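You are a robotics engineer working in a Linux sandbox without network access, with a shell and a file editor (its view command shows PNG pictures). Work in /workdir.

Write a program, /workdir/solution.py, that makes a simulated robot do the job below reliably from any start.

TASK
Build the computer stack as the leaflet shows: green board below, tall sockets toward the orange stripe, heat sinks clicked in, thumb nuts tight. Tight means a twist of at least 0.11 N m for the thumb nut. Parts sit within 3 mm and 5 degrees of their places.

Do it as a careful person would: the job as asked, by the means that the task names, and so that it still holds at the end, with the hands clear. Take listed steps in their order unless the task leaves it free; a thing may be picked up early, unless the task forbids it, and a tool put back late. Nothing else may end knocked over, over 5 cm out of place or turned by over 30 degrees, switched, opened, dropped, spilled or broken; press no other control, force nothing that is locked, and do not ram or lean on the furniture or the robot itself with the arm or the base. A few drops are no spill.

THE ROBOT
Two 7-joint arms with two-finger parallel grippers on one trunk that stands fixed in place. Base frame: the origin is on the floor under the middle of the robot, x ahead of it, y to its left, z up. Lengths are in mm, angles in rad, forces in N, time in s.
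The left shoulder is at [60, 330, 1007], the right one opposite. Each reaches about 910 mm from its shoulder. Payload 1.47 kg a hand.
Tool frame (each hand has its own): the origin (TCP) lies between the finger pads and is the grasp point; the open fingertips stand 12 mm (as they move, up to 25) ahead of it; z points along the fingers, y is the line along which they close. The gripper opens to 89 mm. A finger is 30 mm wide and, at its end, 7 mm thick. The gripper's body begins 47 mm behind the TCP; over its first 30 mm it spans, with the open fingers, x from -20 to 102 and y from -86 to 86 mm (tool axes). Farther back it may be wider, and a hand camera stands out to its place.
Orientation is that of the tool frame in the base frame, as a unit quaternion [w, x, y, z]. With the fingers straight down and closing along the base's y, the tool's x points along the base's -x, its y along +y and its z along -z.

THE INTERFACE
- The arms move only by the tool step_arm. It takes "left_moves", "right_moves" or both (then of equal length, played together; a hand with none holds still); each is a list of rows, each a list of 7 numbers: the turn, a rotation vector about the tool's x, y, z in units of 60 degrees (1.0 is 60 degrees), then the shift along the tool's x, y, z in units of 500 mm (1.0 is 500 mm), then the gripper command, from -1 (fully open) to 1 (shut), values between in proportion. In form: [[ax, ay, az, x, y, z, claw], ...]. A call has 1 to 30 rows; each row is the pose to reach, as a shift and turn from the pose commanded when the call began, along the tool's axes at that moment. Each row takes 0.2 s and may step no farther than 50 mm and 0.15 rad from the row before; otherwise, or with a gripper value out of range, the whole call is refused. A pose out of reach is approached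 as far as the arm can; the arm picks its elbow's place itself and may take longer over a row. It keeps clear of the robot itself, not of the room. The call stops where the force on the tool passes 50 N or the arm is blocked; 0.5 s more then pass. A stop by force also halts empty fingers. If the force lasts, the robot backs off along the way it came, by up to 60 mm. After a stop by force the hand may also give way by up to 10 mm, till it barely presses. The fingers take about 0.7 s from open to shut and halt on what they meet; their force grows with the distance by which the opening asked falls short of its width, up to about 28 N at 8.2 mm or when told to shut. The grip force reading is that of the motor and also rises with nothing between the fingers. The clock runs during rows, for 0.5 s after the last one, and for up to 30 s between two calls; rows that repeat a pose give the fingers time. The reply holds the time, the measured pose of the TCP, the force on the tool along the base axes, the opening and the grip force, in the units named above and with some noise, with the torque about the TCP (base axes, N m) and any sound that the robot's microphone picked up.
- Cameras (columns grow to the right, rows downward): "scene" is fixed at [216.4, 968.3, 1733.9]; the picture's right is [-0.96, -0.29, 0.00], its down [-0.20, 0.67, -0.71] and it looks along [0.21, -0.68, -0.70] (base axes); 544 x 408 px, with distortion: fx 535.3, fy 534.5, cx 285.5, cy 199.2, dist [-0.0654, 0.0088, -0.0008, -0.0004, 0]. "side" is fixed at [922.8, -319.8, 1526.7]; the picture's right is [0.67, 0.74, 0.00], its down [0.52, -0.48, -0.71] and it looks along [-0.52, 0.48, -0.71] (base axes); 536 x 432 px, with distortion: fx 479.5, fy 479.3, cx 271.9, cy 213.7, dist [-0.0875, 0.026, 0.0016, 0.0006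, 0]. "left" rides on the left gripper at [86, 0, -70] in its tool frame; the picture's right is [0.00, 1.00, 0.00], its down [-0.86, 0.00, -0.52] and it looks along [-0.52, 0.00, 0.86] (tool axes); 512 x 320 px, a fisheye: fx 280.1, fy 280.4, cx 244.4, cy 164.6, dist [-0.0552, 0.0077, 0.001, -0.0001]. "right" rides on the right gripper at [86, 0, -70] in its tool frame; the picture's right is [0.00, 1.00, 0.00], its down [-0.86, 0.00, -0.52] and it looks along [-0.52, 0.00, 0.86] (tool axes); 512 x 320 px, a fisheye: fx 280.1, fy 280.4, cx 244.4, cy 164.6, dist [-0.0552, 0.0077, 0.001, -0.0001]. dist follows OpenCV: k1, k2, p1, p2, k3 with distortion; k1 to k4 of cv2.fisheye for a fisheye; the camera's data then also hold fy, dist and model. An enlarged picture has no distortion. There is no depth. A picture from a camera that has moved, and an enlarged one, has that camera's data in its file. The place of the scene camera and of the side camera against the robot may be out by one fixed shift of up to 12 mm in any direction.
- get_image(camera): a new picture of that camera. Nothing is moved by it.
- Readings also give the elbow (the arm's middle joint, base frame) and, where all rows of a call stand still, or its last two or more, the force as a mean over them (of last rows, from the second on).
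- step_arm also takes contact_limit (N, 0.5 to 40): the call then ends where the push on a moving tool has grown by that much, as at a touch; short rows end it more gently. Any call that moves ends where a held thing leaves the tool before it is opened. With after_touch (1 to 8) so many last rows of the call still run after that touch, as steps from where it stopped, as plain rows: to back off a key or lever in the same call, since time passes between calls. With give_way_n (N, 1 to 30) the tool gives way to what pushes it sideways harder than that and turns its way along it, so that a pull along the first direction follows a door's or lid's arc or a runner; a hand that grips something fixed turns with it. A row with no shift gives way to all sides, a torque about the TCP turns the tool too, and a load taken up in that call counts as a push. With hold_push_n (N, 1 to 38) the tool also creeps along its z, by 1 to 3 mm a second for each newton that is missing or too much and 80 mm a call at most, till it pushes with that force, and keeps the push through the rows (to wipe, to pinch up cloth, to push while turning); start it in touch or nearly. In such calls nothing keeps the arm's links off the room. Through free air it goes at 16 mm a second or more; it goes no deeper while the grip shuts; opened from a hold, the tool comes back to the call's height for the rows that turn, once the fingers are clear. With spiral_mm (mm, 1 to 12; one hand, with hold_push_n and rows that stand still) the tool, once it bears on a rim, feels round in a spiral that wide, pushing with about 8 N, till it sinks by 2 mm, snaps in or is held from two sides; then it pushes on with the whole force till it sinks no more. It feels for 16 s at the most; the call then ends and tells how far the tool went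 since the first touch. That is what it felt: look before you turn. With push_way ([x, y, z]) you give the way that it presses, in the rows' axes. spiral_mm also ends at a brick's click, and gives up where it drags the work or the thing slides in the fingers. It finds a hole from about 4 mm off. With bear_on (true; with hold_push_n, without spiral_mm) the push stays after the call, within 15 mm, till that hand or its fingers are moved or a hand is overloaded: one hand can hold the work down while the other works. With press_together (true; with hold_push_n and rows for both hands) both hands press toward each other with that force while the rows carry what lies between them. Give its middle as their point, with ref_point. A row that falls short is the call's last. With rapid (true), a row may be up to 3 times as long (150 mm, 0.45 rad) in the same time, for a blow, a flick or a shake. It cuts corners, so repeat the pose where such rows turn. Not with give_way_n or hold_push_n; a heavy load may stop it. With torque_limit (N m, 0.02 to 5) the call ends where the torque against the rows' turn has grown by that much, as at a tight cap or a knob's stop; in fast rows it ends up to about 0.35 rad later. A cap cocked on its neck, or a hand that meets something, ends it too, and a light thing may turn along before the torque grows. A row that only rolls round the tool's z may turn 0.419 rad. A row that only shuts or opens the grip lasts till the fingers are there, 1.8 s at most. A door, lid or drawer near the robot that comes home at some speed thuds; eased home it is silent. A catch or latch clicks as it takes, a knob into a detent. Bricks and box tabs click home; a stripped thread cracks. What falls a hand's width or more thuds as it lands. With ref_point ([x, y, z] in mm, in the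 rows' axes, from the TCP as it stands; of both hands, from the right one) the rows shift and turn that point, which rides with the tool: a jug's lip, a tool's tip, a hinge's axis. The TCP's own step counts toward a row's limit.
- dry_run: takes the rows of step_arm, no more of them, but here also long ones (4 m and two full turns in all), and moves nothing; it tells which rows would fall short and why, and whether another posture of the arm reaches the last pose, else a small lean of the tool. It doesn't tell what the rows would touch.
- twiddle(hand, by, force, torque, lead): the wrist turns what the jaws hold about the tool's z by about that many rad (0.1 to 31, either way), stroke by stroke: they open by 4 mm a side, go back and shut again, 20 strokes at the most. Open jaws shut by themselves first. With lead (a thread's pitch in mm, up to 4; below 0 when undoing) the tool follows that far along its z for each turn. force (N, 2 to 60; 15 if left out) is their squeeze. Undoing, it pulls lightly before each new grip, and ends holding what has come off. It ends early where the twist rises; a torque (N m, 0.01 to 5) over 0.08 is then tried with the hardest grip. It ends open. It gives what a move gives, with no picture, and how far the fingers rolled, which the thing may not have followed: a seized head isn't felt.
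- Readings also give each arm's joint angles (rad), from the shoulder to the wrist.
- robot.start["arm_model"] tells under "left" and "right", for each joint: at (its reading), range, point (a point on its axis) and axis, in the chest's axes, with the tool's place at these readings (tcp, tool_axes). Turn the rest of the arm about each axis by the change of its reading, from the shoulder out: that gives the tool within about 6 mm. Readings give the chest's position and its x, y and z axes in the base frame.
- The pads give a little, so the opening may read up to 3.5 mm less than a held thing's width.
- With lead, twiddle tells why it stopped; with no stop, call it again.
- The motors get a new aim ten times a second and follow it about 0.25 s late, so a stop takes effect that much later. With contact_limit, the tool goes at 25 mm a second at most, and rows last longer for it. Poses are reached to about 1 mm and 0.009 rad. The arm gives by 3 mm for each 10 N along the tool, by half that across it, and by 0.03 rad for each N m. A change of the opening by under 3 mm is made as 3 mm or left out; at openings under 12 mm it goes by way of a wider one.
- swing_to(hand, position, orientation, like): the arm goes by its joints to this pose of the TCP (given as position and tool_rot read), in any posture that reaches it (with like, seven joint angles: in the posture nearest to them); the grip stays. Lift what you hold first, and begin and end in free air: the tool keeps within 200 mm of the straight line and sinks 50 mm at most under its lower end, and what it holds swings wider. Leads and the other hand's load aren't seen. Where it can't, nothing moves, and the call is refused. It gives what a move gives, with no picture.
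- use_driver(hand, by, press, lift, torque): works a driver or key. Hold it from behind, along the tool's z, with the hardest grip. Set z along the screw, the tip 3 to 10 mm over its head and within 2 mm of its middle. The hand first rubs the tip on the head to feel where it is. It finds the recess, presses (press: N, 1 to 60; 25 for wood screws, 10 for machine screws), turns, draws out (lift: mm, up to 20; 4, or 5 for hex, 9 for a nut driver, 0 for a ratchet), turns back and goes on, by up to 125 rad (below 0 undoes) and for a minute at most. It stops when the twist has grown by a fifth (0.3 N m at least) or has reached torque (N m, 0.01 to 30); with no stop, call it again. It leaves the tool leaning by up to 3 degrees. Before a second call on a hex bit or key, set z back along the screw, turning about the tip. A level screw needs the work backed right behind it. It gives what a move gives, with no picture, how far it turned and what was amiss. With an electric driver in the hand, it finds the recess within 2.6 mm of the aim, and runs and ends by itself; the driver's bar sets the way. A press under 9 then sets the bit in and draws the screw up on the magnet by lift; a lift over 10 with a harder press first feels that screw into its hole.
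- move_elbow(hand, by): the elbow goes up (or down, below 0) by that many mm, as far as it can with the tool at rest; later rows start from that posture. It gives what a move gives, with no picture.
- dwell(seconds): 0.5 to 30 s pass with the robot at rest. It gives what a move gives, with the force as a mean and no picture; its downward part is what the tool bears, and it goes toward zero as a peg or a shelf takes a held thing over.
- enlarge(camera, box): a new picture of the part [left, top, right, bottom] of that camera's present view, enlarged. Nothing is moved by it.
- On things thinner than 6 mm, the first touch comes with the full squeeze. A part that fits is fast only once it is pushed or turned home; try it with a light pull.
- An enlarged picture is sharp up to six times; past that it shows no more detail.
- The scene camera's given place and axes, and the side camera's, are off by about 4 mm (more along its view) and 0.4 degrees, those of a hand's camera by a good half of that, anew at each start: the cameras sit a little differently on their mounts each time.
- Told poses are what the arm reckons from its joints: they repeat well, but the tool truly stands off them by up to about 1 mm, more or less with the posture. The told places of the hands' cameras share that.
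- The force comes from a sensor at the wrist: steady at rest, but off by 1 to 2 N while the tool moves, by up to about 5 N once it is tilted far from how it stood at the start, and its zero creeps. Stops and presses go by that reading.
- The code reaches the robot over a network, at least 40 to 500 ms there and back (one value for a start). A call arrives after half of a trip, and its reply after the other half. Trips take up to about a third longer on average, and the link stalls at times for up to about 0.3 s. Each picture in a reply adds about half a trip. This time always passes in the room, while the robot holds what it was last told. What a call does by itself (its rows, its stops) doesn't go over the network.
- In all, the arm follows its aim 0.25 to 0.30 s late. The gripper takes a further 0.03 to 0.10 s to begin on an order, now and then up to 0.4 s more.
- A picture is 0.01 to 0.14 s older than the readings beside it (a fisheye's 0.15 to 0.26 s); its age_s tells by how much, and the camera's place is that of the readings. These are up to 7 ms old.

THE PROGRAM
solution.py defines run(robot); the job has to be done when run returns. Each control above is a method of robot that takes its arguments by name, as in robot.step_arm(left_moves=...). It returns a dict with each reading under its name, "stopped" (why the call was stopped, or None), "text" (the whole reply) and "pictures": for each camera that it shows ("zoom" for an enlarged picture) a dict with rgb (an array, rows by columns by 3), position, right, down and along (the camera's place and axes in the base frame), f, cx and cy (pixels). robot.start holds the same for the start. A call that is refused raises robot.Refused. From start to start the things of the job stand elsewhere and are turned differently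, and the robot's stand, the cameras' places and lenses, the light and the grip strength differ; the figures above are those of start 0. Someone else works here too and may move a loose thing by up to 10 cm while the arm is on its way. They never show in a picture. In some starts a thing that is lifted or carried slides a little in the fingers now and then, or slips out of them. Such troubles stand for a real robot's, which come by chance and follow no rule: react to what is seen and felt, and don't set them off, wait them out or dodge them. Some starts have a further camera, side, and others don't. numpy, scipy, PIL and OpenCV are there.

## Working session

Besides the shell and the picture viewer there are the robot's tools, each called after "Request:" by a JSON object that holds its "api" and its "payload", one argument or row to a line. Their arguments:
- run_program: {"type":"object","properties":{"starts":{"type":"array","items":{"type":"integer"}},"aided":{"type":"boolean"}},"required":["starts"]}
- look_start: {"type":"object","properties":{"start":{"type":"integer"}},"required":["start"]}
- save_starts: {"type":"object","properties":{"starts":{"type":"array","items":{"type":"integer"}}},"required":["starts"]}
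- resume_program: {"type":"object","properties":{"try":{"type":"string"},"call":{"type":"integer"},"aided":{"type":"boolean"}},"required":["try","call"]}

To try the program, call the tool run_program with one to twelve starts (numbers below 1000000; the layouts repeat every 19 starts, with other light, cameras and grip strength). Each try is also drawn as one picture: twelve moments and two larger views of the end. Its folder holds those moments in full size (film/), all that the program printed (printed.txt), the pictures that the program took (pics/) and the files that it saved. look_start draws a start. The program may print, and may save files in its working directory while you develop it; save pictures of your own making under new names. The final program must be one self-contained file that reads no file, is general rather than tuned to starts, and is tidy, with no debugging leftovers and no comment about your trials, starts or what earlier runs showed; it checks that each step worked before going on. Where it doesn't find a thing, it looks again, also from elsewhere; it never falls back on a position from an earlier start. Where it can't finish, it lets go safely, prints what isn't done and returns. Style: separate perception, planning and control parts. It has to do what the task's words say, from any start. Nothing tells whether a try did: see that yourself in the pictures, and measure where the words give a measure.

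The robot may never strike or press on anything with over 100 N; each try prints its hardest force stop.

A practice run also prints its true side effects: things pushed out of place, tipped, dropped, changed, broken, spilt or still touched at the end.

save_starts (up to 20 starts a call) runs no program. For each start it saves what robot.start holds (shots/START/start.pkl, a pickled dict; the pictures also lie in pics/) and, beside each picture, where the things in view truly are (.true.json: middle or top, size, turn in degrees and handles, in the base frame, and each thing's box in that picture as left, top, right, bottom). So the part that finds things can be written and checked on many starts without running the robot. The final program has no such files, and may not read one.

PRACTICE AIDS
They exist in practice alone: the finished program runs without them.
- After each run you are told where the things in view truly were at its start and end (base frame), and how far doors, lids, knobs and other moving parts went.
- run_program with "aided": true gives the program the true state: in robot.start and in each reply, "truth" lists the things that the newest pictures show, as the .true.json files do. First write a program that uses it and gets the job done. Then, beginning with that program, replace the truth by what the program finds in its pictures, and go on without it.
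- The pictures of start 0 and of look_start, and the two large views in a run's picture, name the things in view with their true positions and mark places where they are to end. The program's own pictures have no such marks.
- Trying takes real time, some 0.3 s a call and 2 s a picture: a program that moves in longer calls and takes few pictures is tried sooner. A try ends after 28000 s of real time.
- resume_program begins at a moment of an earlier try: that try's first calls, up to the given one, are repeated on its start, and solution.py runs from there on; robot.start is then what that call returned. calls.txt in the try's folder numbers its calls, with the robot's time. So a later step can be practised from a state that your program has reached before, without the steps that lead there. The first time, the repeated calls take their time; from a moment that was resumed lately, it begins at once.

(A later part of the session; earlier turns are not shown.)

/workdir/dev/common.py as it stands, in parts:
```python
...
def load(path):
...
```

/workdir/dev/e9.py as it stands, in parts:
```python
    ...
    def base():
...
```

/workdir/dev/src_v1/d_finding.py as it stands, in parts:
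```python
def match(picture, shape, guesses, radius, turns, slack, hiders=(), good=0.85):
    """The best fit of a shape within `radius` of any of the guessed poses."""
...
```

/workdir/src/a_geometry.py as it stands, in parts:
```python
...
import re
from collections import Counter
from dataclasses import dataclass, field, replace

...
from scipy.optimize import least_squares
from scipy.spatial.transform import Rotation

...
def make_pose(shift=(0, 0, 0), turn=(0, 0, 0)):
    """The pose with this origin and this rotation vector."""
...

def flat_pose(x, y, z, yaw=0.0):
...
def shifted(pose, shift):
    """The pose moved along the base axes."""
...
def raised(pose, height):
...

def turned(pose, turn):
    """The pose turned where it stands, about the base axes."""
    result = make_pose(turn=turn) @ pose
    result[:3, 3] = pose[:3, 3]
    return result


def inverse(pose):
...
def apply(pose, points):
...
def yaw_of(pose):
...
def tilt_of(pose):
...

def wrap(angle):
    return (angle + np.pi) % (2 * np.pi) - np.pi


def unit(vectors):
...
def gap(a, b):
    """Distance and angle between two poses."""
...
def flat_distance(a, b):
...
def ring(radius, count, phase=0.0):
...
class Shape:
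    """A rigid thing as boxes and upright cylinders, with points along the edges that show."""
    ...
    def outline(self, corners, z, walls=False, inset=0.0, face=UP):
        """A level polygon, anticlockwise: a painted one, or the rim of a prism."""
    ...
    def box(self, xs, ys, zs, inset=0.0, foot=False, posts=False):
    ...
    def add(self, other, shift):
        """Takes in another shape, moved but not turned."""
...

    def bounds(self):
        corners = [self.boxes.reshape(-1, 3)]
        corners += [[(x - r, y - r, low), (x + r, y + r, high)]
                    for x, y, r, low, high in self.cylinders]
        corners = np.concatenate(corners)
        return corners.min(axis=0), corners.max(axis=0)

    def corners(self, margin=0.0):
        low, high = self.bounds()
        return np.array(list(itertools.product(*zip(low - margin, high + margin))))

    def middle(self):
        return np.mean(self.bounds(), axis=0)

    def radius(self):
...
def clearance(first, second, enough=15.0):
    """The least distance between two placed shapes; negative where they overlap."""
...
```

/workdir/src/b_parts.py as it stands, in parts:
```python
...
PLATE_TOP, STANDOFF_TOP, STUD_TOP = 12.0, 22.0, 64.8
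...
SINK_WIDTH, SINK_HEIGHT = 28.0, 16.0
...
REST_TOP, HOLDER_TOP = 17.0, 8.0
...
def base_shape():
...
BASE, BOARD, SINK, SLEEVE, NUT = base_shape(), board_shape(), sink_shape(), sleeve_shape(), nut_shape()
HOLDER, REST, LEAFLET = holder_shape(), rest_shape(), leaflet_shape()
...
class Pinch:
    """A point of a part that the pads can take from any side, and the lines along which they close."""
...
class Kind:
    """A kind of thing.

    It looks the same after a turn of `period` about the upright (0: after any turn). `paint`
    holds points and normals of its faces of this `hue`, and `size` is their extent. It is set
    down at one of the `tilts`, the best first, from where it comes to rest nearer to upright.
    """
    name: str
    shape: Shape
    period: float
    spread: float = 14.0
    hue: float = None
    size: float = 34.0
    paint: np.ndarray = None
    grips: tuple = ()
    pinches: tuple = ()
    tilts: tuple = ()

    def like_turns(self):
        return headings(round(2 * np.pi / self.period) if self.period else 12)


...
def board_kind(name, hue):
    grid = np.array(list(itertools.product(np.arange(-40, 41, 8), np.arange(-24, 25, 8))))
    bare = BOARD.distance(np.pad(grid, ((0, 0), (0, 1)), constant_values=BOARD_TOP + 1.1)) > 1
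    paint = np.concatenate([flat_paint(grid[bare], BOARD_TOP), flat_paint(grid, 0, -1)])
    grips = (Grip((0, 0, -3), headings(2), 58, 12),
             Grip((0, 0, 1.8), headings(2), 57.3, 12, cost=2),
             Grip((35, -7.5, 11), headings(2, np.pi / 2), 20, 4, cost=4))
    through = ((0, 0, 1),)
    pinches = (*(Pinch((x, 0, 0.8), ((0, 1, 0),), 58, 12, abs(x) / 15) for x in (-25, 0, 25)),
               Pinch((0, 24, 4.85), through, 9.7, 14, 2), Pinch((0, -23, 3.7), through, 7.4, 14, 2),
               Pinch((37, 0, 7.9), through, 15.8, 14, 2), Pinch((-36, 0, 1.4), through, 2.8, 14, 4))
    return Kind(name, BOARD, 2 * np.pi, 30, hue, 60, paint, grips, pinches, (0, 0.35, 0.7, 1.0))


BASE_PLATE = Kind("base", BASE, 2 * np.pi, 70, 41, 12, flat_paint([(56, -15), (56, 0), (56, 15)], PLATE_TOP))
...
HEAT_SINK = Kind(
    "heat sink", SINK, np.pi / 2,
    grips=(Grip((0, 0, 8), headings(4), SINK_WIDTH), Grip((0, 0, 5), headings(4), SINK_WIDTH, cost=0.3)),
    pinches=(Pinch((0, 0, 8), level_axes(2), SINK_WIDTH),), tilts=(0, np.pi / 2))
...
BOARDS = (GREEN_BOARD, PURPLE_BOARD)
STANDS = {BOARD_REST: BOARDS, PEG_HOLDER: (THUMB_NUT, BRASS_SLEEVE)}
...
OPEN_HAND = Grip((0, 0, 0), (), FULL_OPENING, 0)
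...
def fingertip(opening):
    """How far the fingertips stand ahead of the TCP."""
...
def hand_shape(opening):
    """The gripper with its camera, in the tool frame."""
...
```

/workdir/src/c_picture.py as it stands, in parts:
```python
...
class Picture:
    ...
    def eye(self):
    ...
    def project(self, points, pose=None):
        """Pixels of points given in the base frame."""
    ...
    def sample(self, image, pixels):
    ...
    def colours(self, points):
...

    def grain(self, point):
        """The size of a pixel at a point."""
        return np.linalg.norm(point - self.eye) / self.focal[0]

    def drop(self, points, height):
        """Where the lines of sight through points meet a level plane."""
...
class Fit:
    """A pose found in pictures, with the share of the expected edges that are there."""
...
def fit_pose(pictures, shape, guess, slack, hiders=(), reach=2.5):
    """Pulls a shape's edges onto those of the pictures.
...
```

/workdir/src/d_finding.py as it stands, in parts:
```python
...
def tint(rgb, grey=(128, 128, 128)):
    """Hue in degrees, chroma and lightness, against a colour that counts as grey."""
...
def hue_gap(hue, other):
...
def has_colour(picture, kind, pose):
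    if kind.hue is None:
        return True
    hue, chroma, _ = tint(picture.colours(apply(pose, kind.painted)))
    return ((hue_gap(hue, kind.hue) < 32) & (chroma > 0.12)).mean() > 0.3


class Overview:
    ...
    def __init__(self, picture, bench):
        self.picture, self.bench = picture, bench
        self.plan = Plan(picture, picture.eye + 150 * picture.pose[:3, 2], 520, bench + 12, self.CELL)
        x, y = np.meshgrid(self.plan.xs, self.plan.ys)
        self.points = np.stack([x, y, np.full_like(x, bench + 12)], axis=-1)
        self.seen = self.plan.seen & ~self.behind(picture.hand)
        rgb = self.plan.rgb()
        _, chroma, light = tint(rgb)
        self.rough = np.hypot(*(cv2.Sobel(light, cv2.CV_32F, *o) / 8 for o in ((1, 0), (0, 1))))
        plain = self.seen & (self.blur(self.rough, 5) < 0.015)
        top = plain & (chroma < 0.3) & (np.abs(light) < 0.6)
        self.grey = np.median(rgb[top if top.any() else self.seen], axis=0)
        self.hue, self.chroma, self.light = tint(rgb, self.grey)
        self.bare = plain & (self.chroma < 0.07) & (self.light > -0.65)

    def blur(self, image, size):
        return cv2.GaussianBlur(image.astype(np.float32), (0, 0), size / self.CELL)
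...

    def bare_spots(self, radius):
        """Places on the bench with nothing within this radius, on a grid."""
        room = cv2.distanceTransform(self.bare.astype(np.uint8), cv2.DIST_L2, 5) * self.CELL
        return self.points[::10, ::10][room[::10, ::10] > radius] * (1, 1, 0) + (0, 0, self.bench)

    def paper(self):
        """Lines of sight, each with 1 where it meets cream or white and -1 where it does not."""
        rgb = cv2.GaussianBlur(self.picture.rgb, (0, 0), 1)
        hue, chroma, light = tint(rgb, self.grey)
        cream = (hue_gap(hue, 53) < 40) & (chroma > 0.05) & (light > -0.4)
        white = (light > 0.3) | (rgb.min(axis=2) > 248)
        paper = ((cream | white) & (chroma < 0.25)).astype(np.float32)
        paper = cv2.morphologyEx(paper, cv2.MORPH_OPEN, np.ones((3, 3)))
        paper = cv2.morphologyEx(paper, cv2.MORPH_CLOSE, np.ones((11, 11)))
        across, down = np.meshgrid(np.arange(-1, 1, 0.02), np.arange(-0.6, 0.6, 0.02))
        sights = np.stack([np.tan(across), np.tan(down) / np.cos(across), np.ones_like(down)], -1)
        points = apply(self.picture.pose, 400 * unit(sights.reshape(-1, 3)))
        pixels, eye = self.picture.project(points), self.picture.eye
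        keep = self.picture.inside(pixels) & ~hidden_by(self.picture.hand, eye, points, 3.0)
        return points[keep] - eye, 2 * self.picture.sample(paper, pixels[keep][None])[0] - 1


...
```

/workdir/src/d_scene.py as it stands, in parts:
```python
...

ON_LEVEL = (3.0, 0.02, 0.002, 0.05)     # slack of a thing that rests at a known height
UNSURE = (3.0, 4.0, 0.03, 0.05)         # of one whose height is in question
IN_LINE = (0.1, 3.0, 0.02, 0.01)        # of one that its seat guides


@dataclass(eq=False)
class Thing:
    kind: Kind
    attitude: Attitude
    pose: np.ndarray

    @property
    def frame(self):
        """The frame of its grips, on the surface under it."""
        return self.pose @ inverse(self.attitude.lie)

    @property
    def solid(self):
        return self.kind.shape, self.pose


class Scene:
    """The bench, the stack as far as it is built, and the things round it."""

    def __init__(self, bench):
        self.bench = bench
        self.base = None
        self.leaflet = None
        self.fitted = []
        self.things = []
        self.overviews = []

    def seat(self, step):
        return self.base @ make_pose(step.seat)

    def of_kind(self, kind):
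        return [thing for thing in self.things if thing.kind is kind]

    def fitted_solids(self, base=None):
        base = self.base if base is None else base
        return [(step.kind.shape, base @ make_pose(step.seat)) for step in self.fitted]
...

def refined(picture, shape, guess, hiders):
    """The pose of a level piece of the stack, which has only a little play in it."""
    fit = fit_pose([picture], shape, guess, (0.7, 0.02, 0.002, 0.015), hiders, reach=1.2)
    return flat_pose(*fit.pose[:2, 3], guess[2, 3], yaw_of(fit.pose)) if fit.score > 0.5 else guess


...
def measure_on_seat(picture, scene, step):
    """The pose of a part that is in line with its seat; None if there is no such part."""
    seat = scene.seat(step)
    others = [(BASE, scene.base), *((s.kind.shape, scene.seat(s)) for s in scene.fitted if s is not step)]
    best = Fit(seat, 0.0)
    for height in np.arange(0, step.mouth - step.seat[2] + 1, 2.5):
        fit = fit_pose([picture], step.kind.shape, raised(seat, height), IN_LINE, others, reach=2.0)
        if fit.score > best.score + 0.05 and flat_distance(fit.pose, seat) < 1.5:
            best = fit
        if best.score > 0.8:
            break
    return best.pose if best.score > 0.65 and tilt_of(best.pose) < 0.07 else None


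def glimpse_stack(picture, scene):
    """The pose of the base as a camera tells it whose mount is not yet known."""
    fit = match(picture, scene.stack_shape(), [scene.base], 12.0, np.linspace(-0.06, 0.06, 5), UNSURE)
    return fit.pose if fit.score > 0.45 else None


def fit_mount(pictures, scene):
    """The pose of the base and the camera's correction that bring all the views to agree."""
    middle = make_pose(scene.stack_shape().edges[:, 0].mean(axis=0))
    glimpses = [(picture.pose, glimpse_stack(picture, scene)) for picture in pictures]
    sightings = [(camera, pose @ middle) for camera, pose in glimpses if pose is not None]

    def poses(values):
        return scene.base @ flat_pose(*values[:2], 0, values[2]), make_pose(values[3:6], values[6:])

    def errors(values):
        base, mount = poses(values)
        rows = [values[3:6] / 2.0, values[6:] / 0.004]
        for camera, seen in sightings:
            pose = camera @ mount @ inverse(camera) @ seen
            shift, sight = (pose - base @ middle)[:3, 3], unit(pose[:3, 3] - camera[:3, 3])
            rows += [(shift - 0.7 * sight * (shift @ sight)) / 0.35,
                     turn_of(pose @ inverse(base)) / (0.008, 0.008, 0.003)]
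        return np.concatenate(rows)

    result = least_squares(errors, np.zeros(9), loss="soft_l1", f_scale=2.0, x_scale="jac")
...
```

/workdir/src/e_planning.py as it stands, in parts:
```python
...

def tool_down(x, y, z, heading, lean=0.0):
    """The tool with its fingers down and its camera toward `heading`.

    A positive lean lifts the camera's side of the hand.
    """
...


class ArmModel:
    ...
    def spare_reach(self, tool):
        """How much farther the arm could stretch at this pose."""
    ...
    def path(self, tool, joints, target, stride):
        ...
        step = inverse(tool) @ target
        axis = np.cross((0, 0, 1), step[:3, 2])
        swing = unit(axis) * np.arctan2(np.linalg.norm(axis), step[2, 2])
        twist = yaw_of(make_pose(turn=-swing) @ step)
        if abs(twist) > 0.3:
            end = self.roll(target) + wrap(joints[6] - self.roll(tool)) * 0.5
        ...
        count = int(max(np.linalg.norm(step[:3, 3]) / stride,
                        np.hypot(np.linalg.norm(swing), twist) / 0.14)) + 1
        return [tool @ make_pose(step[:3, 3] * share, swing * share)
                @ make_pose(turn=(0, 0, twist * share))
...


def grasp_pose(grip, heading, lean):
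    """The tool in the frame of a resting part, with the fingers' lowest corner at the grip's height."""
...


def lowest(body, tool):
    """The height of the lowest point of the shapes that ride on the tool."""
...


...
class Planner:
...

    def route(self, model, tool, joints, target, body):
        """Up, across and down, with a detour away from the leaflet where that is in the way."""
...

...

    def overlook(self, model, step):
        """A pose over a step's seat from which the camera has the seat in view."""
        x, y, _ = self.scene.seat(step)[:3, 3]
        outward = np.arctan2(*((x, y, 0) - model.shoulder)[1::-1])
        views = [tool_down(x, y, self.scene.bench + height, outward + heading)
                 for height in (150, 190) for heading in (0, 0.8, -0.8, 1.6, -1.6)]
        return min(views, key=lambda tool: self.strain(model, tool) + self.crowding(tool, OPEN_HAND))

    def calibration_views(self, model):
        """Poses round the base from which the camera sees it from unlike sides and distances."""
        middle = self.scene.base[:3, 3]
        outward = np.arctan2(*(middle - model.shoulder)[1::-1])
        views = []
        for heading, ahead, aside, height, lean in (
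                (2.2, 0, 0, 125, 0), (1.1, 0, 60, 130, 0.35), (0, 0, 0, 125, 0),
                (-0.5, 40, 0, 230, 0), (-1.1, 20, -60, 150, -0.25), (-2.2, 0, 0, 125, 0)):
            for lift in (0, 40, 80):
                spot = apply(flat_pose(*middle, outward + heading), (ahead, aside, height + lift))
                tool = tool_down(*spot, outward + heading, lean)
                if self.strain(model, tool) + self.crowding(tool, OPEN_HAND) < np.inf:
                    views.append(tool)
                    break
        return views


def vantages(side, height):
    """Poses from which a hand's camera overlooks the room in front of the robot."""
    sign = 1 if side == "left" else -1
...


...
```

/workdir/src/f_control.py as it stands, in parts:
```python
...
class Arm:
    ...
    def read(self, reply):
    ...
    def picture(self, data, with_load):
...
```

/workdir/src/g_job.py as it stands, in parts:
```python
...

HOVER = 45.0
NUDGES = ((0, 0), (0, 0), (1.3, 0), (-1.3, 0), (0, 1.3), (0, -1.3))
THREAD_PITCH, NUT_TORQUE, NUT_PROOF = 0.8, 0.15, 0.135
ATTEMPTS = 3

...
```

```bash
cd /workdir && cp -r src dev/src_v2 && python3 - <<'EOF'
import re
p='src/d_scene.py'; s=open(p).read()
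s=s[:s.index('ON_LEVEL = ')]+'''ON_LEVEL = (3.0, 0.02, 0.002, 0.05)     # slack of a thing that rests at a known height
UNSURE = (3.0, 4.0, 0.03, 0.05)         # of one whose height is in question
IN_LINE = (0.4, 3.0, 0.02, 0.01)        # of one that its seat guides
LOOSE = (3.0, 3.0, 0.12, 0.12)          # of one that lies anyhow


@dataclass(eq=False)
class Thing:
    """A thing on the bench; it is astray unless it stands upright on the bench or on a stand."""
    kind: Kind
    pose: np.ndarray
    astray: bool = False

    @property
    def solid(self):
        return self.kind.shape, self.pose


class Scene:
    """The bench, the stack as far as it is built, and the things round it."""

    def __init__(self, bench, steps):
        self.bench = bench
        self.base = None
        self.leaflet = None
        self.fitted, self.to_do = [], list(steps)
        self.things = []
        self.overviews = []

    def seat(self, step):
        return self.base @ make_pose(step.seat)

    def of_kind(self, kind):
        return [thing for thing in self.things if thing.kind is kind]

    def lacks(self, kind):
        """How many things of a kind are not accounted for."""
        wanted = 1 if kind in STANDS else sum(step.kind is kind for step in self.to_do)
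        return wanted - len(self.of_kind(kind))

    def builds(self):
        """The steps that the stack may show: without the one in hand, or with it."""
        return [self.fitted, self.fitted + self.to_do[:1]]

    def solids(self, but=()):
        """All that stands on the bench, as placed shapes."""
        solids = [thing.solid for thing in self.things if thing not in but]
        if self.base is not None:
            solids += [(BASE, self.base), *seated(self.fitted, self.base)]
        if self.leaflet is not None:
            solids.append((LEAFLET, self.leaflet))
        return solids

    def lookalikes(self, kind):
        """The placed shapes that are known and might be taken for a part of this kind."""
        solids = [thing.solid for thing in self.of_kind(kind)]
        solids += seated([step for step in self.fitted if step.kind is kind], self.base)
        return solids + ([] if self.leaflet is None else [(LEAFLET, self.leaflet)])

    def levels(self, point):
        """The heights at which a thing may rest; first that of the surface at this point."""
        stands = [thing for thing in self.things if thing.kind in STANDS]
        under = [self.bench + stand.kind.shape.bounds()[1][2] for stand in stands
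                 if covers(*stand.solid, point)]
        levels = [*under, self.bench, self.bench + HOLDER_TOP, self.bench + REST_TOP]
        return list(dict.fromkeys(levels))

    def room(self, points):
        """How far the bench is bare round each of these points, as seen from above."""
        return np.max([view.room(points) for view in self.overviews], axis=0)

    def spots_between(self):
        """A grid of places between the known things, and so surely on the bench."""
        corners = np.concatenate([apply(pose, shape.corners())[:, :2] for shape, pose in self.solids()])
        axes = [np.arange(low, high, 20.0) for low, high in zip(corners.min(axis=0), corners.max(axis=0))]
        grid = np.array(list(itertools.product(*axes, [self.bench])))
        return grid[Delaunay(corners).find_simplex(grid[:, :2]) >= 0]


def seated(steps, base):
    return [(step.kind.shape, base @ make_pose(step.seat)) for step in steps]


def stack_shape(steps):
    shape = base_shape()
    for step in steps:
        shape.add(step.kind.shape, step.seat)
    return shape


def covers(shape, pose, point):
    """Whether a point lies over a placed shape's outline."""
    low, high = shape.bounds()
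    local = apply(inverse(pose), point)
    return ((local > low) & (local < high))[:2].all()


def all_turns(shape, period):
    """Turns in steps that move a shape's rim by about 3 mm."""
    count = max(1, round(period * shape.radius() / 3.5))
    return np.arange(count) * period / count


def resting(picture, shape, point, level, lie=np.eye(4)):
    """The pose in which a shape at this level has its middle on the line of sight to a point."""
    pose = raised(lie, level)
    middle = apply(pose, shape.middle())
    return shifted(pose, picture.drop(point, middle[2]) - middle)


def recognise(picture, scene, kind, spot):
    """The upright thing of this kind that a picture shows near a spot, if there is one."""
    hiders = scene.solids(but=[thing for thing in scene.things if thing.kind in STANDS])
    levels = [scene.bench] if kind in STANDS else scene.levels(spot)
    guesses = [resting(picture, kind.shape, spot, level) for level in levels]
    fit = match(picture, kind.shape, guesses, kind.spread, all_turns(kind.shape, kind.period), ON_LEVEL,
                hiders, good=0.75)
    if fit.score > (0.5 if kind in STANDS else 0.65) and has_colour(picture, kind, fit.pose):
        return Thing(kind, fit.pose)
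    return None


def match_stack(picture, scene, guesses, radius, turns, slack):
    """The best fit of the stack, with the steps that it shows."""
    fits = []
    for steps in scene.builds():
        fits.append((match(picture, stack_shape(steps), guesses, radius, turns, slack, good=0.55), steps))
        if fits[-1][0].score > 0.75:
            break
    return max(fits, key=lambda pair: pair[0].score)


def recognise_stack(picture, scene, spot, heights):
    """The pose of the base, if a picture shows the stack near a spot."""
    guesses = [resting(picture, BASE, spot, height) for height in heights]
    fit, steps = match_stack(picture, scene, guesses, BASE_PLATE.spread, all_turns(BASE, 2 * np.pi),
                             (3.0, 4.0, 0.002, 0.05))
    for pose in (fit.pose, turned(fit.pose, (0, 0, np.pi))):
        if fit.score > 0.42 and (steps or has_colour(picture, BASE_PLATE, pose)):
            return pose
    return None


def measure(picture, scene, thing, radius):
    """The pose of a thing from near by; None if it is no longer about where it was."""
    kind, shape, hiders = thing.kind, thing.kind.shape, scene.solids(but=[thing])
    if thing.astray:
        fit = fit_pose([picture], shape, thing.pose, (0.5, 0.5, 0.02, 0.02), hiders, reach=1.5)
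        return fit.pose if fit.score > 0.4 else None
    turns = np.linspace(-0.15, 0.15, 7) if kind.period else (0.0,)
    fit = match(picture, shape, [thing.pose], radius, turns, UNSURE, hiders)
    twins = [other for other in BOARDS if other is not kind and other.shape is shape]
    if fit.score < 0.6 or any(has_colour(picture, twin, fit.pose) for twin in twins):
        return None
    level = min(scene.levels(fit.pose[:3, 3]), key=lambda height: abs(height - fit.pose[2, 3]))
    if abs(level - fit.pose[2, 3]) > 4.5 or tilt_of(fit.pose) > 0.06:
        return fit.pose
    guess = resting(picture, shape, apply(fit.pose, shape.middle()), level, flat_pose(0, 0, 0, yaw_of(fit.pose)))
    flat = fit_pose([picture], shape, guess, ON_LEVEL, hiders, reach=1.5)
    return flat.pose if flat.score > 0.7 * fit.score else fit.pose


def measure_base(picture, scene, radius):
    """The pose of the base from near by; None if the stack is no longer about where it was."""
    stack, steps = match_stack(picture, scene, [scene.base], radius, np.linspace(-0.1, 0.1, 7),
                               (3.0, 1.0, 0.002, 0.05))
    if stack.score < 0.42:
        return None
    top = apply(stack.pose, (0, 0, STANDOFF_TOP))
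    guess = flat_pose(*picture.drop(top, scene.bench + STANDOFF_TOP)[:2], scene.bench, yaw_of(stack.pose))
    return refined(picture, BASE, guess, seated(steps, guess))


'''+s[s.index('def refined('):]
s=s.replace('''    others = [(BASE, scene.base), *((s.kind.shape, scene.seat(s)) for s in scene.fitted if s is not step)]
''','''    others = [(BASE, scene.base), *seated(scene.fitted, scene.base)]
''').replace("best.score > 0.65 and tilt_of","best.score > 0.58 and tilt_of")
s=s.replace('''    fit = match(picture, scene.stack_shape(), [scene.base], 12.0, np.linspace(-0.06, 0.06, 5), UNSURE)
''','''    fit, _ = match_stack(picture, scene, [scene.base], 12.0, np.linspace(-0.06, 0.06, 5), UNSURE)
''').replace("scene.stack_shape().edges","stack_shape(scene.fitted).edges")
open(p,'w').write(s)

p='src/a_geometry.py'; s=open(p).read()
s=s.replace("from scipy.spatial.transform","from scipy.spatial import Delaunay\nfrom scipy.spatial.transform").replace("from collections import Counter\n","").replace("dataclass, field, replace","dataclass, replace")
s=s.replace('''def turned(pose''','''def backed(tool, distance):
    """The tool drawn back along its fingers."""
    return tool @ make_pose((0, 0, -distance))


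def turned(pose''')
s=s.replace('''def wrap(''','''def swing(start, end):
    """The shortest turn, as a rotation vector, that takes one direction to another."""
    axis = np.cross(start, end)
    return unit(axis) * np.arctan2(np.linalg.norm(axis), np.dot(start, end))


def wrap(''')
open(p,'w').write(s)

p='src/d_finding.py'; s=open(p).read()
s=s.replace('''    hue, chroma, _ = tint(picture.colours(apply(pose, kind.painted)))
    return ((hue_gap(hue, kind.hue) < 32) & (chroma > 0.12)).mean() > 0.3
''','''    points, normals = kind.paint[:, 0], kind.paint[:, 1]
    facing = (unit(apply(inverse(pose), picture.eye) - points) * normals).sum(axis=1) > 0.15
    hue, chroma, _ = tint(picture.colours(apply(pose, points)))
    return (facing & (hue_gap(hue, kind.hue) < 32) & (chroma > 0.12)).sum() > 0.3 * facing.sum()
''')
s=s.replace('''        self.bare = plain & (self.chroma < 0.07) & (self.light > -0.65)
''','''        self.bare = plain & (self.chroma < 0.07) & (self.light > -0.65)
        self.rooms = cv2.distanceTransform(self.bare.astype(np.uint8), cv2.DIST_L2, 5) * self.CELL
''')
a=s.index('    def bare_spots'); b=s.index('    def paper')
s=s[:a]+'''    def room(self, points):
        """How far the bench shows bare round each of these points."""
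        cells = np.rint((points[:, :2] - self.points[0, 0, :2]) / self.CELL).astype(int)
        return np.pad(self.rooms, 1)[tuple((cells[:, ::-1] + 1).clip(0, len(self.rooms) + 1).T)]

'''+s[b:]
open(p,'w').write(s)

p='src/b_parts.py'; s=open(p).read()
s=s.replace("Pinch((37, 0, 7.9), through, 15.8, 14, 2), Pinch((-36, 0, 1.4), through, 2.8, 14, 4))","Pinch((37, 0, 7.9), through, 15.8, 14, 2))")
s=s.replace("(0, 0.35, 0.7, 1.0))","(0, 0.35, 0.7, 1.0, 1.3))").replace('''one of the `tilts`, the best first, from where''','''one of the `tilts`, from where''')
open(p,'w').write(s)
EOF
python3 - <<'EOF'
import pickle
st=pickle.load(open('/workdir/shots/0/start.pkl','rb'))
m=st['arm_model']['left']
for k in m: print(k,m[k])
EOF
ls runs/020_start43/pics | tail -8; W=200 dev/tr.sh 020_start43 84 92 -a
```

```text
at [0.97494, -0.18483, -0.46251, 2.04221, -0.08657, 1.26746, -2.59565]
range [[-3.05433, 3.05433], [-2.02458, 2.05949], [-3.05433, 3.05433], [-0.05236, 3.15905], [-3.05433, 3.05433], [-1.65806, 3.10669], [-3.05433, 3.05433]]
point [[60.0, 330.0, 0.0], [60.0, 330.0, 0.0], [29.8, 374.6, 288.0], [75.1, 349.5, 296.6], [377.7, 173.8, 267.6], [377.7, 173.8, 267.6], [442.6, 134.5, 170.5]]
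axis [[0.0, 0.0, -1.0], [0.8276, 0.5613, 0.0], [0.1031, -0.1521, -0.983], [0.4944, 0.8653, -0.082], [-0.8157, 0.4945, 0.3], [0.5185, 0.8551, 0.0005], [0.0008, -0.001, 1.0]]
slides [False, False, False, False, False, False, False]
tcp [442.5, 134.6, 20.7]
tool_axes [[-1.0, -0.0008, 0.0008], [-0.0008, 1.0, 0.001], [-0.0008, 0.001, -1.0]]
188_left.json
188_left.png
192_left.json
192_left.png
194_left.json
194_left.png
198_left.json
198_left.png
 84 128.9 . l step 4 [345.4 215.6 867.2] F [0.6 0. -0.3] Tz -0.01 w 58.1 q7 -1.5 
 85 133.3 l step 18 [427.3 31.5 865.7] F [0.2 0.2 1.] Tz 0.0 w 0.0 q7 1.2 stopped in row 18 (left hand): the held thing left the tool 
 85 133.3 !! insert stopped in row 18 (left hand): the held thing left the tool; the commanded pose is now the measured one
 85 133.3 !! bring stopped in row 18 (left hand): the held thing left the tool; the commanded pose is now the measured one
 85 133.3 > take_stock 
 85 133.3 > free_hand
 86 134.6 . l step 2 [427.4 31.3 865.8] F [0.4 0.1 0.7] Tz 0.0 w 9.9 q7 1.2 
 87 136.1 . l step 4 [427.2 31.9 910.9] F [0.2 0.5 0.3] Tz 0.0 w 9.9 q7 1.2 
 88 137.2 . l step 2 [427.3 31.7 941.] F [0.4 -0.2 0.4] Tz 0.0 w 9.9 q7 1.2 
 89 139.1 . l step 2 [427.2 31.6 940.8] F [0.3 -0.1 0.5] Tz 0.0 w 88.5 q7 1.2 
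 89 139.1 > overlook green board
 90 141.8 . l step 10 [426.8 32.7 890.3] F [0.6 -0.3 0.6] Tz 0.0 w 88.5 q7 0.1 
 91 141.8 match STACK 0.76 [427.5 32.03 741.5][0.01 0.07 26.61] d [0.43 -0.37 0.78] 0.1s
 91 141.8 fit_pose BASE 0.75 [427.37 32.26 740.73][0.05 0.08 26.64] d [0.11 0. 0.] 0.0s
 91 141.8 > seen_height green board
 92 141.8 fit_pose BOARD 0.11 [427.39 32.28 763.03][-0.1 -0.03 26.48] d [0.02 0.02 0.31] 0.0s
 92 141.8 fit_pose BOARD 0.10 [427.39 32.27 764.79][-0.06 0.09 26.16] d [0.02 0.02 -0.43] 0.0s
 92 141.8 fit_pose BOARD 0.09 [427.38 32.29 767.9][0.43 -0.13 26.92] d [0.01 0.03 0.17] 0.0s
 92 141.8 fit_pose BOARD 0.14 [427.37 32.25 771.89][1.36 0.01 26.84] d [0. -0.01 1.66] 0.0s
 92 141.8 fit_pose BOARD 0.13 [427.37 32.26 772.22][-0.14 0.22 26.81] d [0. 0.01 -0.5] 0.0s
 92 141.8 fit_pose BOARD 0.13 [427.34 32.24 772.74][-1.91 0.4 26.83] d [-0.03 -0.01 -2.49] 0.0s
 92 141.8 fit_pose BOARD 0.12 [427.36 32.24 779.55][0.83 0.04 26.47] d [-0. -0.02 1.83] 0.0s
 92 141.8 fit_pose BOARD 0.14 [427.35 32.23 780.04][-0.21 0.07 26.58] d [-0.02 -0.02 -0.19] 0.0s
 92 141.8 fit_pose BOARD 0.15 [427.35 32.24 780.34][-1.98 0.04 26.62] d [-0.01 -0.01 -2.39] 0.0s
 92 141.8 fit_pose BOARD 0.09 [427.34 32.25 786.09][-0.36 0.45 26.65] d [-0.03 -0. 0.87] 0.0s
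 92 141.8 fit_pose BOARD 0.13 [427.35 32.26 788.14][0.25 1.35 26.94] d [-0.02 0. 0.42] 0.0s
 92 141.8 fit_pose BOARD 0.10 [427.35 32.25 789.65][-0.22 -0.04 26.55] d [-0.01 -0.01 -0.58] 0.0s
 92 141.8 fit_pose BOARD 0.12 [427.36 32.24 794.35][1.05 -0.16 26.59] d [-0. -0.02 1.63] 0.0s
 92 141.8 fit_pose BOARD 0.12 [427.36 32.25 794.56][-0.54 0.19 26.72] d [-0.01 -0. -0.67] 0.0s
 92 141.8 fit_pose BOARD 0.12 [427.35 32.26 798.29][0.12 0.38 26.51] d [-0.01 0. 0.57] 0.0s
 92 141.8 fit_pose BOARD 0.12 [427.34 32.27 798.39][-0.92 0.07 26.46] d [-0.02 0.01 -1.83] 0.0s
 92 141.8 fit_pose BOARD 0.09 [427.38 32.26 802.48][-0.09 0.4 26.54] d [0.01 0. -0.24] 0.0s
 92 141.8 fit_pose BOARD 0.08 [427.37 32.24 805.28][0.83 0.48 26.53] d [0.01 -0.01 0.05] 0.0s
 92 141.8 < seen_height inf
 92 141.8 > survey 
```

```bash
cd /workdir && cat > src/d_stray.py <<'EOF'
# ======================================================================================
# Perception: parts that have fallen and lie anyhow
# ======================================================================================

STRAY_REACH, STRAY_HEIGHT = 60.0, 100.0
SINK_LIES = ((np.eye(4), np.pi / 2),
             (make_pose((0, 0, SINK_WIDTH / 2), (0, np.pi / 2, 0)), 2 * np.pi),
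             (make_pose((0, 0, SINK_HEIGHT), (np.pi, 0, 0)), np.pi / 2))


class ColourEvidence:
    """What pictures say for or against a part's painted face being at a point."""

    def __init__(self, pictures, scene, kind):
        self.pictures, self.maps = pictures, []
        grey = np.median([view.grey for view in scene.overviews], axis=0)
        for picture in pictures:
            hue, chroma, _ = tint(cv2.GaussianBlur(picture.rgb, (0, 0), 1), grey)
            likeness = np.exp(-(hue_gap(hue, kind.hue) / 20) ** 2) * np.clip(chroma * 8 - 0.8, 0, 1)
            votes = (1.5 * likeness - 0.5) * ~picture.covered(picture.hand)
            known = picture.covered(scene.lookalikes(kind))
            votes = np.where(known, np.minimum(votes, 0), votes).astype(np.float32)
            self.maps.append(np.pad(votes[1:-1, 1:-1], 1))

    def at(self, points):
        """The votes of each picture for a table of points."""
        return [picture.sample(votes, picture.project(points))
                for picture, votes in zip(self.pictures, self.maps)]

    def score(self, kind, middles, turns):
        """The votes for poses of a part, by the area that its painted faces take in the pictures."""
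        rotations = turns.as_matrix().transpose(0, 2, 1)
        points = (kind.paint[:, 0] - kind.shape.middle()) @ rotations + middles[:, None]
        normals = kind.paint[:, 1] @ rotations
        return sum((votes * np.maximum((normals * unit(picture.eye - points)).sum(axis=2), 0)).sum(axis=1)
                   for picture, votes in zip(self.pictures, self.at(points)))


def poses_by_colour(pictures, scene, kind, spot):
    """Poses that cover much of the part's colour in all pictures, found by a swarm of climbers."""
    evidence, random = ColourEvidence(pictures, scene, kind), np.random.default_rng(0)
    shape, middle = kind.shape, kind.shape.middle()
    points = random.uniform((-STRAY_REACH, -STRAY_REACH, 0), (STRAY_REACH, STRAY_REACH, STRAY_HEIGHT),
                            (300, 300, 3)) + (*spot[:2], scene.bench)
    votes = sum(evidence.at(points)).ravel()
    seeds = points.reshape(-1, 3)[np.argsort(-votes)[:150]]
    middles = random.choice(seeds, 4000) + random.normal(0, shape.radius() / 5, (4000, 3))
    turns = Rotation.random(4000, random)

    def score(middles, turns):
        lowest = middles[:, 2] + (turns.as_matrix()[:, 2] @ (shape.hull() - middle).T).min(axis=1)
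        return evidence.score(kind, middles, turns) - 3 * np.maximum(scene.bench - 1 - lowest, 0)

    scores = score(middles, turns)
    for step, count in zip(np.geomspace(0.4, 0.03, 70), np.geomspace(800, 100, 70)):
        keep = np.argsort(-scores)[:int(count)]
        middles, turns, scores = middles[keep], turns[keep], scores[keep]
        moved = middles + random.normal(0, step * shape.radius() / 2.5, middles.shape)
        spun = Rotation.from_rotvec(random.normal(0, step * 0.7, middles.shape)) * turns
        better = score(moved, spun) > scores
        middles[better], turns[better] = moved[better], spun[better]
        scores = score(middles, turns)
    poses = []
    for index in np.argsort(-scores):
        pose = make_pose(middles[index], turns[index].as_rotvec()) @ make_pose(-middle)
        if scores[index] > max(0.5 * scores.max(), 0) and not any(alike(kind, pose, p) for p in poses):
            poses.append(pose)
    return poses[:10]


def alike(kind, first, second):
    """Whether two poses of a part come to about the same."""
    marks = kind.shape.corners() * ((1, 1, 1) if kind.period else (0, 0, 1))
    return np.linalg.norm(apply(first, marks) - apply(second, marks), axis=1).max() < kind.shape.radius() / 6


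def poses_of_sink(picture, scene, spot):
    """Poses in which a heat sink, lying on any of its faces, matches a picture."""
    hiders, levels = scene.lookalikes(HEAT_SINK), scene.levels(spot)
    if flat_distance(make_pose(spot), scene.base) < STRAY_REACH + BASE.radius():
        levels += [scene.seat(step)[2, 3] + 5 for step in scene.fitted if step.kind in BOARDS][-1:]
    return [match(picture, SINK, [resting(picture, SINK, spot, level, lie)], STRAY_REACH,
                  all_turns(SINK, period), LOOSE, hiders).pose
            for (lie, period), level in itertools.product(SINK_LIES, levels)]


def recognise_stray(pictures, scene, kind, spot):
    """The part of this kind that several pictures show near a spot, in any pose, if there is one."""
    if kind is HEAT_SINK:
        poses = [pose for picture in pictures[:2] for pose in poses_of_sink(picture, scene, spot)]
    else:
        poses = poses_by_colour(pictures, scene, kind, spot)
    known = [apply(pose, shape.middle()) for shape, pose in scene.lookalikes(kind)]
    best = Fit(None, 0.5)
    for pose in poses:
        for reach in (4.0, 2.0):
            fit = fit_pose(pictures, kind.shape, pose, LOOSE, scene.solids(), reach)
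            pose = fit.pose
        middle = apply(pose, kind.shape.middle())
        if fit.score > best.score and all(np.linalg.norm(middle - other) > 8 for other in known):
            best = fit
    return None if best.pose is None else Thing(kind, best.pose, astray=True)
EOF
python3 - <<'EOF'
p='src/a_geometry.py'; s=open(p).read()
s=s.replace('''    def middle(self):''','''    def hull(self):
        """The edge points on which the shape can come to lie."""
        points = self.edges[:, 0]
        return points[np.unique((points @ np.array(list(itertools.product((-3, -1, 0, 1, 3), repeat=3))).T).argmax(axis=0))]

    def middle(self):''')
open(p,'w').write(s)

p='src/c_picture.py'; s=open(p).read()
s=s.replace('''    def grain(self, point):''','''    def covered(self, solids):
        """The pixels that placed shapes take up, each counted as if it had no hollows."""
        mask = np.zeros((self.height, self.width), np.uint8)
        for shape, pose in solids:
            for points in shape.pieces():
                points = apply(pose, points)
                ahead = (points - self.eye) @ self.pose[:3, 2] > 20
                if ahead.all():
                    pixels = self.project(points).clip(-5000, 5000).round().astype(np.int32)
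                    cv2.fillConvexPoly(mask, cv2.convexHull(pixels), 1)
        return cv2.dilate(mask, np.ones((5, 5))) > 0

    def grain(self, point):''')
open(p,'w').write(s)

p='src/a_geometry.py'; s=open(p).read()
a=s.index('    def bounds(self):'); b=s.index('    def corners(self')
s=s[:a]+'''    def pieces(self):
        """The corners of each solid."""
        boxes = [np.array(list(itertools.product(*box.T))) for box in self.boxes]
        return boxes + [np.array([(*spot, z) for spot in ring(radius, 12) + (x, y) for z in zs])
                        for x, y, radius, *zs in self.cylinders]

    def bounds(self):
        corners = [self.boxes.reshape(-1, 3)]
        corners += [[(x - r, y - r, low), (x + r, y + r, high)]
                    for x, y, r, low, high in self.cylinders]
        corners = np.concatenate(corners)
        return corners.min(axis=0), corners.max(axis=0)

'''+s[b:]
a=s.index('    def hull(self):'); b=s.index('    def middle(self):')
s=s[:a]+s[b:]
open(p,'w').write(s)

p='src/d_stray.py'; s=open(p).read()
s=s.replace("    shape, middle = kind.shape, kind.shape.middle()\n","    shape, middle = kind.shape, kind.shape.middle()\n    corners = np.concatenate(shape.pieces()) - middle\n")
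s=s.replace("(shape.hull() - middle).T","corners.T")
open(p,'w').write(s)

p='src/e_planning.py'; s=open(p).read()
s=s.replace('''        axis = np.cross((0, 0, 1), step[:3, 2])
        swing = unit(axis) * np.arctan2(np.linalg.norm(axis), step[2, 2])
        twist = yaw_of(make_pose(turn=-swing) @ step)
''','''        lean = swing(Shape.UP, step[:3, 2])
        twist = yaw_of(make_pose(turn=-lean) @ step)
''').replace("np.hypot(np.linalg.norm(swing), twist)","np.hypot(np.linalg.norm(lean), twist)").replace("step[:3, 3] * share, swing * share)","step[:3, 3] * share, lean * share)")
a=s.index('def lowest('); b=s.index('    def route(')
s=s[:a]+'''def pinch_poses(thing, pinch):
    """Poses of the tool, in the part's frame, that take it at a pinch from above or aslant."""
    down = -thing.pose[2, :3]
    for across in (side * np.array(axis, float) for axis in pinch.axes for side in (-1, 1)):
        if abs(across @ down) > 0.85:
            continue
        along = unit(down - across * (across @ down))
        square = make_pose(pinch.point)
        square[:3, :3] = np.stack([np.cross(across, along), across, along], axis=1)
        for lean, (depth, deep), (aside, off) in itertools.product(
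                (0, 0.3, -0.3, 0.55, -0.55, 0.8, 1.05), ((9, 0), (4, 1.5)), ((0, 0), (-9, 1), (9, 1))):
            hold = square @ make_pose(turn=(0, lean, 0)) @ make_pose((aside, 0, depth - fingertip(pinch.width)))
            yield hold, deep + off


def laid(shape, hold, tilt):
    """A held part at this tilt on the ground, tipped the way that keeps the hand most upright."""
    up = np.cos(tilt) * Shape.UP + np.sin(tilt) * unit(-hold[:3, 2] * (1, 1, 0))
    pose = make_pose(turn=swing(up, Shape.UP) if tilt < 3 else (np.pi, 0, 0)) @ make_pose(-shape.middle())
    return raised(pose, -lowest([(shape, np.eye(4))], pose))


def lowest(body, tool):
    """The height of the lowest point of the shapes that ride on the tool."""
    return min((shape.edges[:, 0] @ (tool @ pose)[2, :3]).min() + (tool @ pose)[2, 3] for shape, pose in body)


def lean_of(tool):
    return np.pi - tilt_of(tool)


@dataclass
class Transfer:
    """A way to take a part and bring it to a goal; `hold` is the tool in the part's frame."""
    cost: float
    model: ArmModel
    thing: Thing
    grip: Grip
    hold: np.ndarray
    goal: np.ndarray = None


class Planner:
    LEANS = (0.0, 0.2, 0.35, 0.5, -0.2, -0.35)
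    MOST_LEAN = 1.1
    TRAVEL_HEIGHT = 105.0

    def __init__(self, scene):
        self.scene = scene
        self.tried = []     # poses of the tool that have been used for the step in hand

    def strain(self, model, tool):
        """The cost of a pose to an arm; infinite if it is out of reach."""
        spare = min(model.spare_reach(tool), model.spare_reach(raised(tool, 100)))
        roll, lean = abs(model.roll(tool)), lean_of(tool)
        if spare < 4 or roll > 2.55 or lean > self.MOST_LEAN:
            return np.inf
        return max(0, 40 - spare) / 15 + max(0, roll - 1.8) * 2 + 0.1 * roll + 8 * lean

    def crowding(self, tool, grip, but=()):
        """The cost of what stands round the hand, open and shut; infinite if it is in the way."""
        cost, solids = 0.0, self.scene.solids(but)
        for opening, back in ((grip.width + grip.play, 0), (grip.width, 0), (grip.width + grip.play, HOVER)):
            hand, pose = hand_shape(opening), backed(tool, back)
            room = lowest([(hand, np.eye(4))], pose) - self.scene.bench
            for solid in solids:
                room = min(room, clearance((hand, pose), solid))
                if room < 0.8:
                    return np.inf
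            cost = max(cost, (8 - room) / 4)
        return cost

    def doubt(self, tool):
        """The cost of a pose that was tried before, or that brings the wrist low over unknown things."""
        wrist = apply(tool, hand_shape(0).edges[::9, 0])
        wrist = wrist[(wrist[:, 2] < self.scene.bench + 55) & ((wrist - tool[:3, 3]) @ tool[:3, 2] < -45)]
        repeats = sum(np.less(gap(tool, other), (12, 0.25)).all() for other in self.tried)
        return 3.0 * repeats + (0.3 * (self.scene.room(wrist) < 3).sum() if len(wrist) else 0)

    def cheapest(self, transfers, ends):
        """The best transfer, counting in the room for the hand at those poses of the part that `ends` gives."""
        best, known = None, {}
        for transfer in sorted(transfers, key=lambda t: t.cost):
            if transfer.cost >= (best.cost if best else np.inf):
                break
            for pose in ends(transfer):
                tool = pose @ transfer.hold
                key = (transfer.thing, transfer.grip, tuple(tool.round(2).flat))
                if key not in known:
                    known[key] = self.crowding(tool, transfer.grip, [transfer.thing]) + self.doubt(tool)
                transfer.cost += known[key]
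            if transfer.cost < (best.cost if best else np.inf):
                best = transfer
        return best

    def grasps(self, thing, holds, models):
        """The grasps in reach, of holds given as (grip, hold, cost); the second arm costs a change of hands."""
        for (grip, hold, cost), (change, model) in itertools.product(holds, enumerate(models)):
            cost += self.strain(model, thing.pose @ hold) + grip.cost + 1.5 * change
            if cost < np.inf:
                yield Transfer(cost, model, thing, grip, hold)

    def deliveries(self, grasp, goals):
        """A grasp with each of the goals, given as (pose, cost)."""
        start = grasp.model.roll(grasp.thing.pose @ grasp.hold)
        for goal, cost in goals:
            tool = goal @ grasp.hold
            cost += grasp.cost + self.strain(grasp.model, tool) + 0.1 * abs(grasp.model.roll(tool) - start)
            yield replace(grasp, cost=cost, goal=goal)

    def seats(self, step):
        return [(self.scene.seat(step) @ flat_pose(0, 0, 0, turn), 0.0) for turn in step.kind.like_turns()]

    def fitting(self, step, models):
        """The best way to bring an upright part straight to the step's seat, if there is one."""
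        seats, best = self.seats(step), None
        for leans in (self.LEANS[:1], self.LEANS):
            holds = upright_holds(step.kind, leans)
            best = self.cheapest((option for thing in self.scene.of_kind(step.kind)
                                  for grasp in self.grasps(thing, holds, models)
                                  for option in self.deliveries(grasp, seats)),
                                 lambda option: (option.goal, option.thing.pose))
            if best and best.cost < 4:
                break
        return best

    def lies(self, kind, grip, hold):
        """The poses on the ground in which a held part can be let go, with their costs."""
        hand = [(hand_shape(grip.width + grip.play), np.eye(4))]
        for tilt in kind.tilts:
            pose = laid(kind.shape, hold, tilt)
            if lean_of(pose @ hold) < self.MOST_LEAN and lowest(hand, pose @ hold) > 1:
                yield pose, 20 * abs(np.sin(tilt))

    def relay(self, things, models):
        """The best grasp of a part that has to be set down somewhere better first, if there is one."""
        options = []
        for thing in things:
            kind = thing.kind
            holds = [(pinch, hold, cost) for pinch in kind.pinches for hold, cost in pinch_poses(thing, pinch)
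                     if clearance((hand_shape(pinch.width + pinch.play), hold), (kind.shape, np.eye(4))) > 1]
            holds += upright_holds(kind, self.LEANS) if tilt_of(thing.pose) < 0.1 else []
            for grasp in self.grasps(thing, holds, models):
                costs = [cost + 8 * lean_of(pose @ grasp.hold) for pose, cost in self.lies(kind, grasp.grip, grasp.hold)]
                options.append(replace(grasp, cost=grasp.cost + min(costs, default=np.inf)))
        return self.cheapest(options, lambda option: (option.thing.pose,))

    def places(self, transfer):
        """Goals on bare parts of the bench near the stack for a part that is in the hand."""
        scene, kind = self.scene, transfer.thing.kind
        spots = scene.spots_between()
        room = scene.room(spots) - kind.shape.radius()
        costs = np.maximum(50 - room, 0) / 6 + np.linalg.norm(spots - scene.base[:3, 3], axis=1) / 100
        costs += [self.strain(transfer.model, tool_down(*spot, heading_of(transfer.model, spot))) for spot in spots]
        lies = list(self.lies(kind, transfer.grip, transfer.hold))
        return [(flat_pose(*spots[index], yaw) @ pose, costs[index] + cost)
                for index in np.argsort(costs)[:12] if room[index] > -10
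                for yaw in headings(12) for pose, cost in lies]

    def redirect(self, transfer, goals):
        """The best of the goals for a part that is in the hand already."""
        return self.cheapest(self.deliveries(replace(transfer, cost=0.0), goals), lambda option: (option.goal,))

'''+s[b:]
s=s.replace('''def pinch_poses(''','''def upright_holds(kind, leans):
    return [(grip, grasp_pose(grip, heading, lean), 0.0)
            for grip in kind.grips for lean in leans for heading in grip.headings]


def pinch_poses(''')
s=s.replace('''def grasp_pose(''','''def heading_of(model, point):
    """The way in which an arm stretches to get to a point."""
    return np.arctan2(point[1] - model.shoulder[1], point[0] - model.shoulder[0])


def grasp_pose(''')
s=s.replace('''def tool_down(''','''HOVER = 45.0


def tool_down(''',1)
a=s.index('    def overlook('); b=s.index('def vantages(')
s=s[:a]+'''    def overlook(self, model, step):
        """A pose over a step's seat from which the camera has the seat in view."""
        seat = self.scene.seat(step)[:3, 3]
        views = [tool_down(*seat[:2], self.scene.bench + height, heading_of(model, seat) + heading)
                 for height in (150, 190) for heading in (0, 0.8, -0.8, 1.6, -1.6)]
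        return min(views, key=lambda tool: self.strain(model, tool) + self.crowding(tool, OPEN_HAND))

    def views_round(self, model, point, angles):
        """Poses from which the camera sees a point of the bench from unlike sides, as far as they are in reach."""
        outward, views = heading_of(model, point), []
        for heading, ahead, aside, height, lean in angles:
            for nearer, lift in itertools.product((0, 50, 100), (0, 40, 80)):
                frame = flat_pose(*point[:2], self.scene.bench, outward) @ flat_pose(-nearer, 0, 0, heading)
                tool = tool_down(*apply(frame, (ahead, aside, height + lift)), outward + heading, lean)
                if self.strain(model, tool) + self.crowding(tool, OPEN_HAND) < np.inf:
                    views.append(tool)
                    break
        return views


# Heading, shift ahead and aside, height and lean of the hand
CALIBRATION_VIEWS = ((2.2, 0, 0, 125, 0), (1.1, 0, 60, 130, 0.35), (0, 0, 0, 125, 0),
                     (-0.5, 40, 0, 230, 0), (-1.1, 20, -60, 150, -0.25), (-2.2, 0, 0, 125, 0))
STRAY_VIEWS = ((2.2, 25, 0, 150, 0), (0.75, 25, 0, 150, 0), (-0.75, 25, 0, 150, 0), (-2.2, 25, 0, 150, 0))


'''+s[b:]
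open(p,'w').write(s)
EOF
```

```text
(no output)
```

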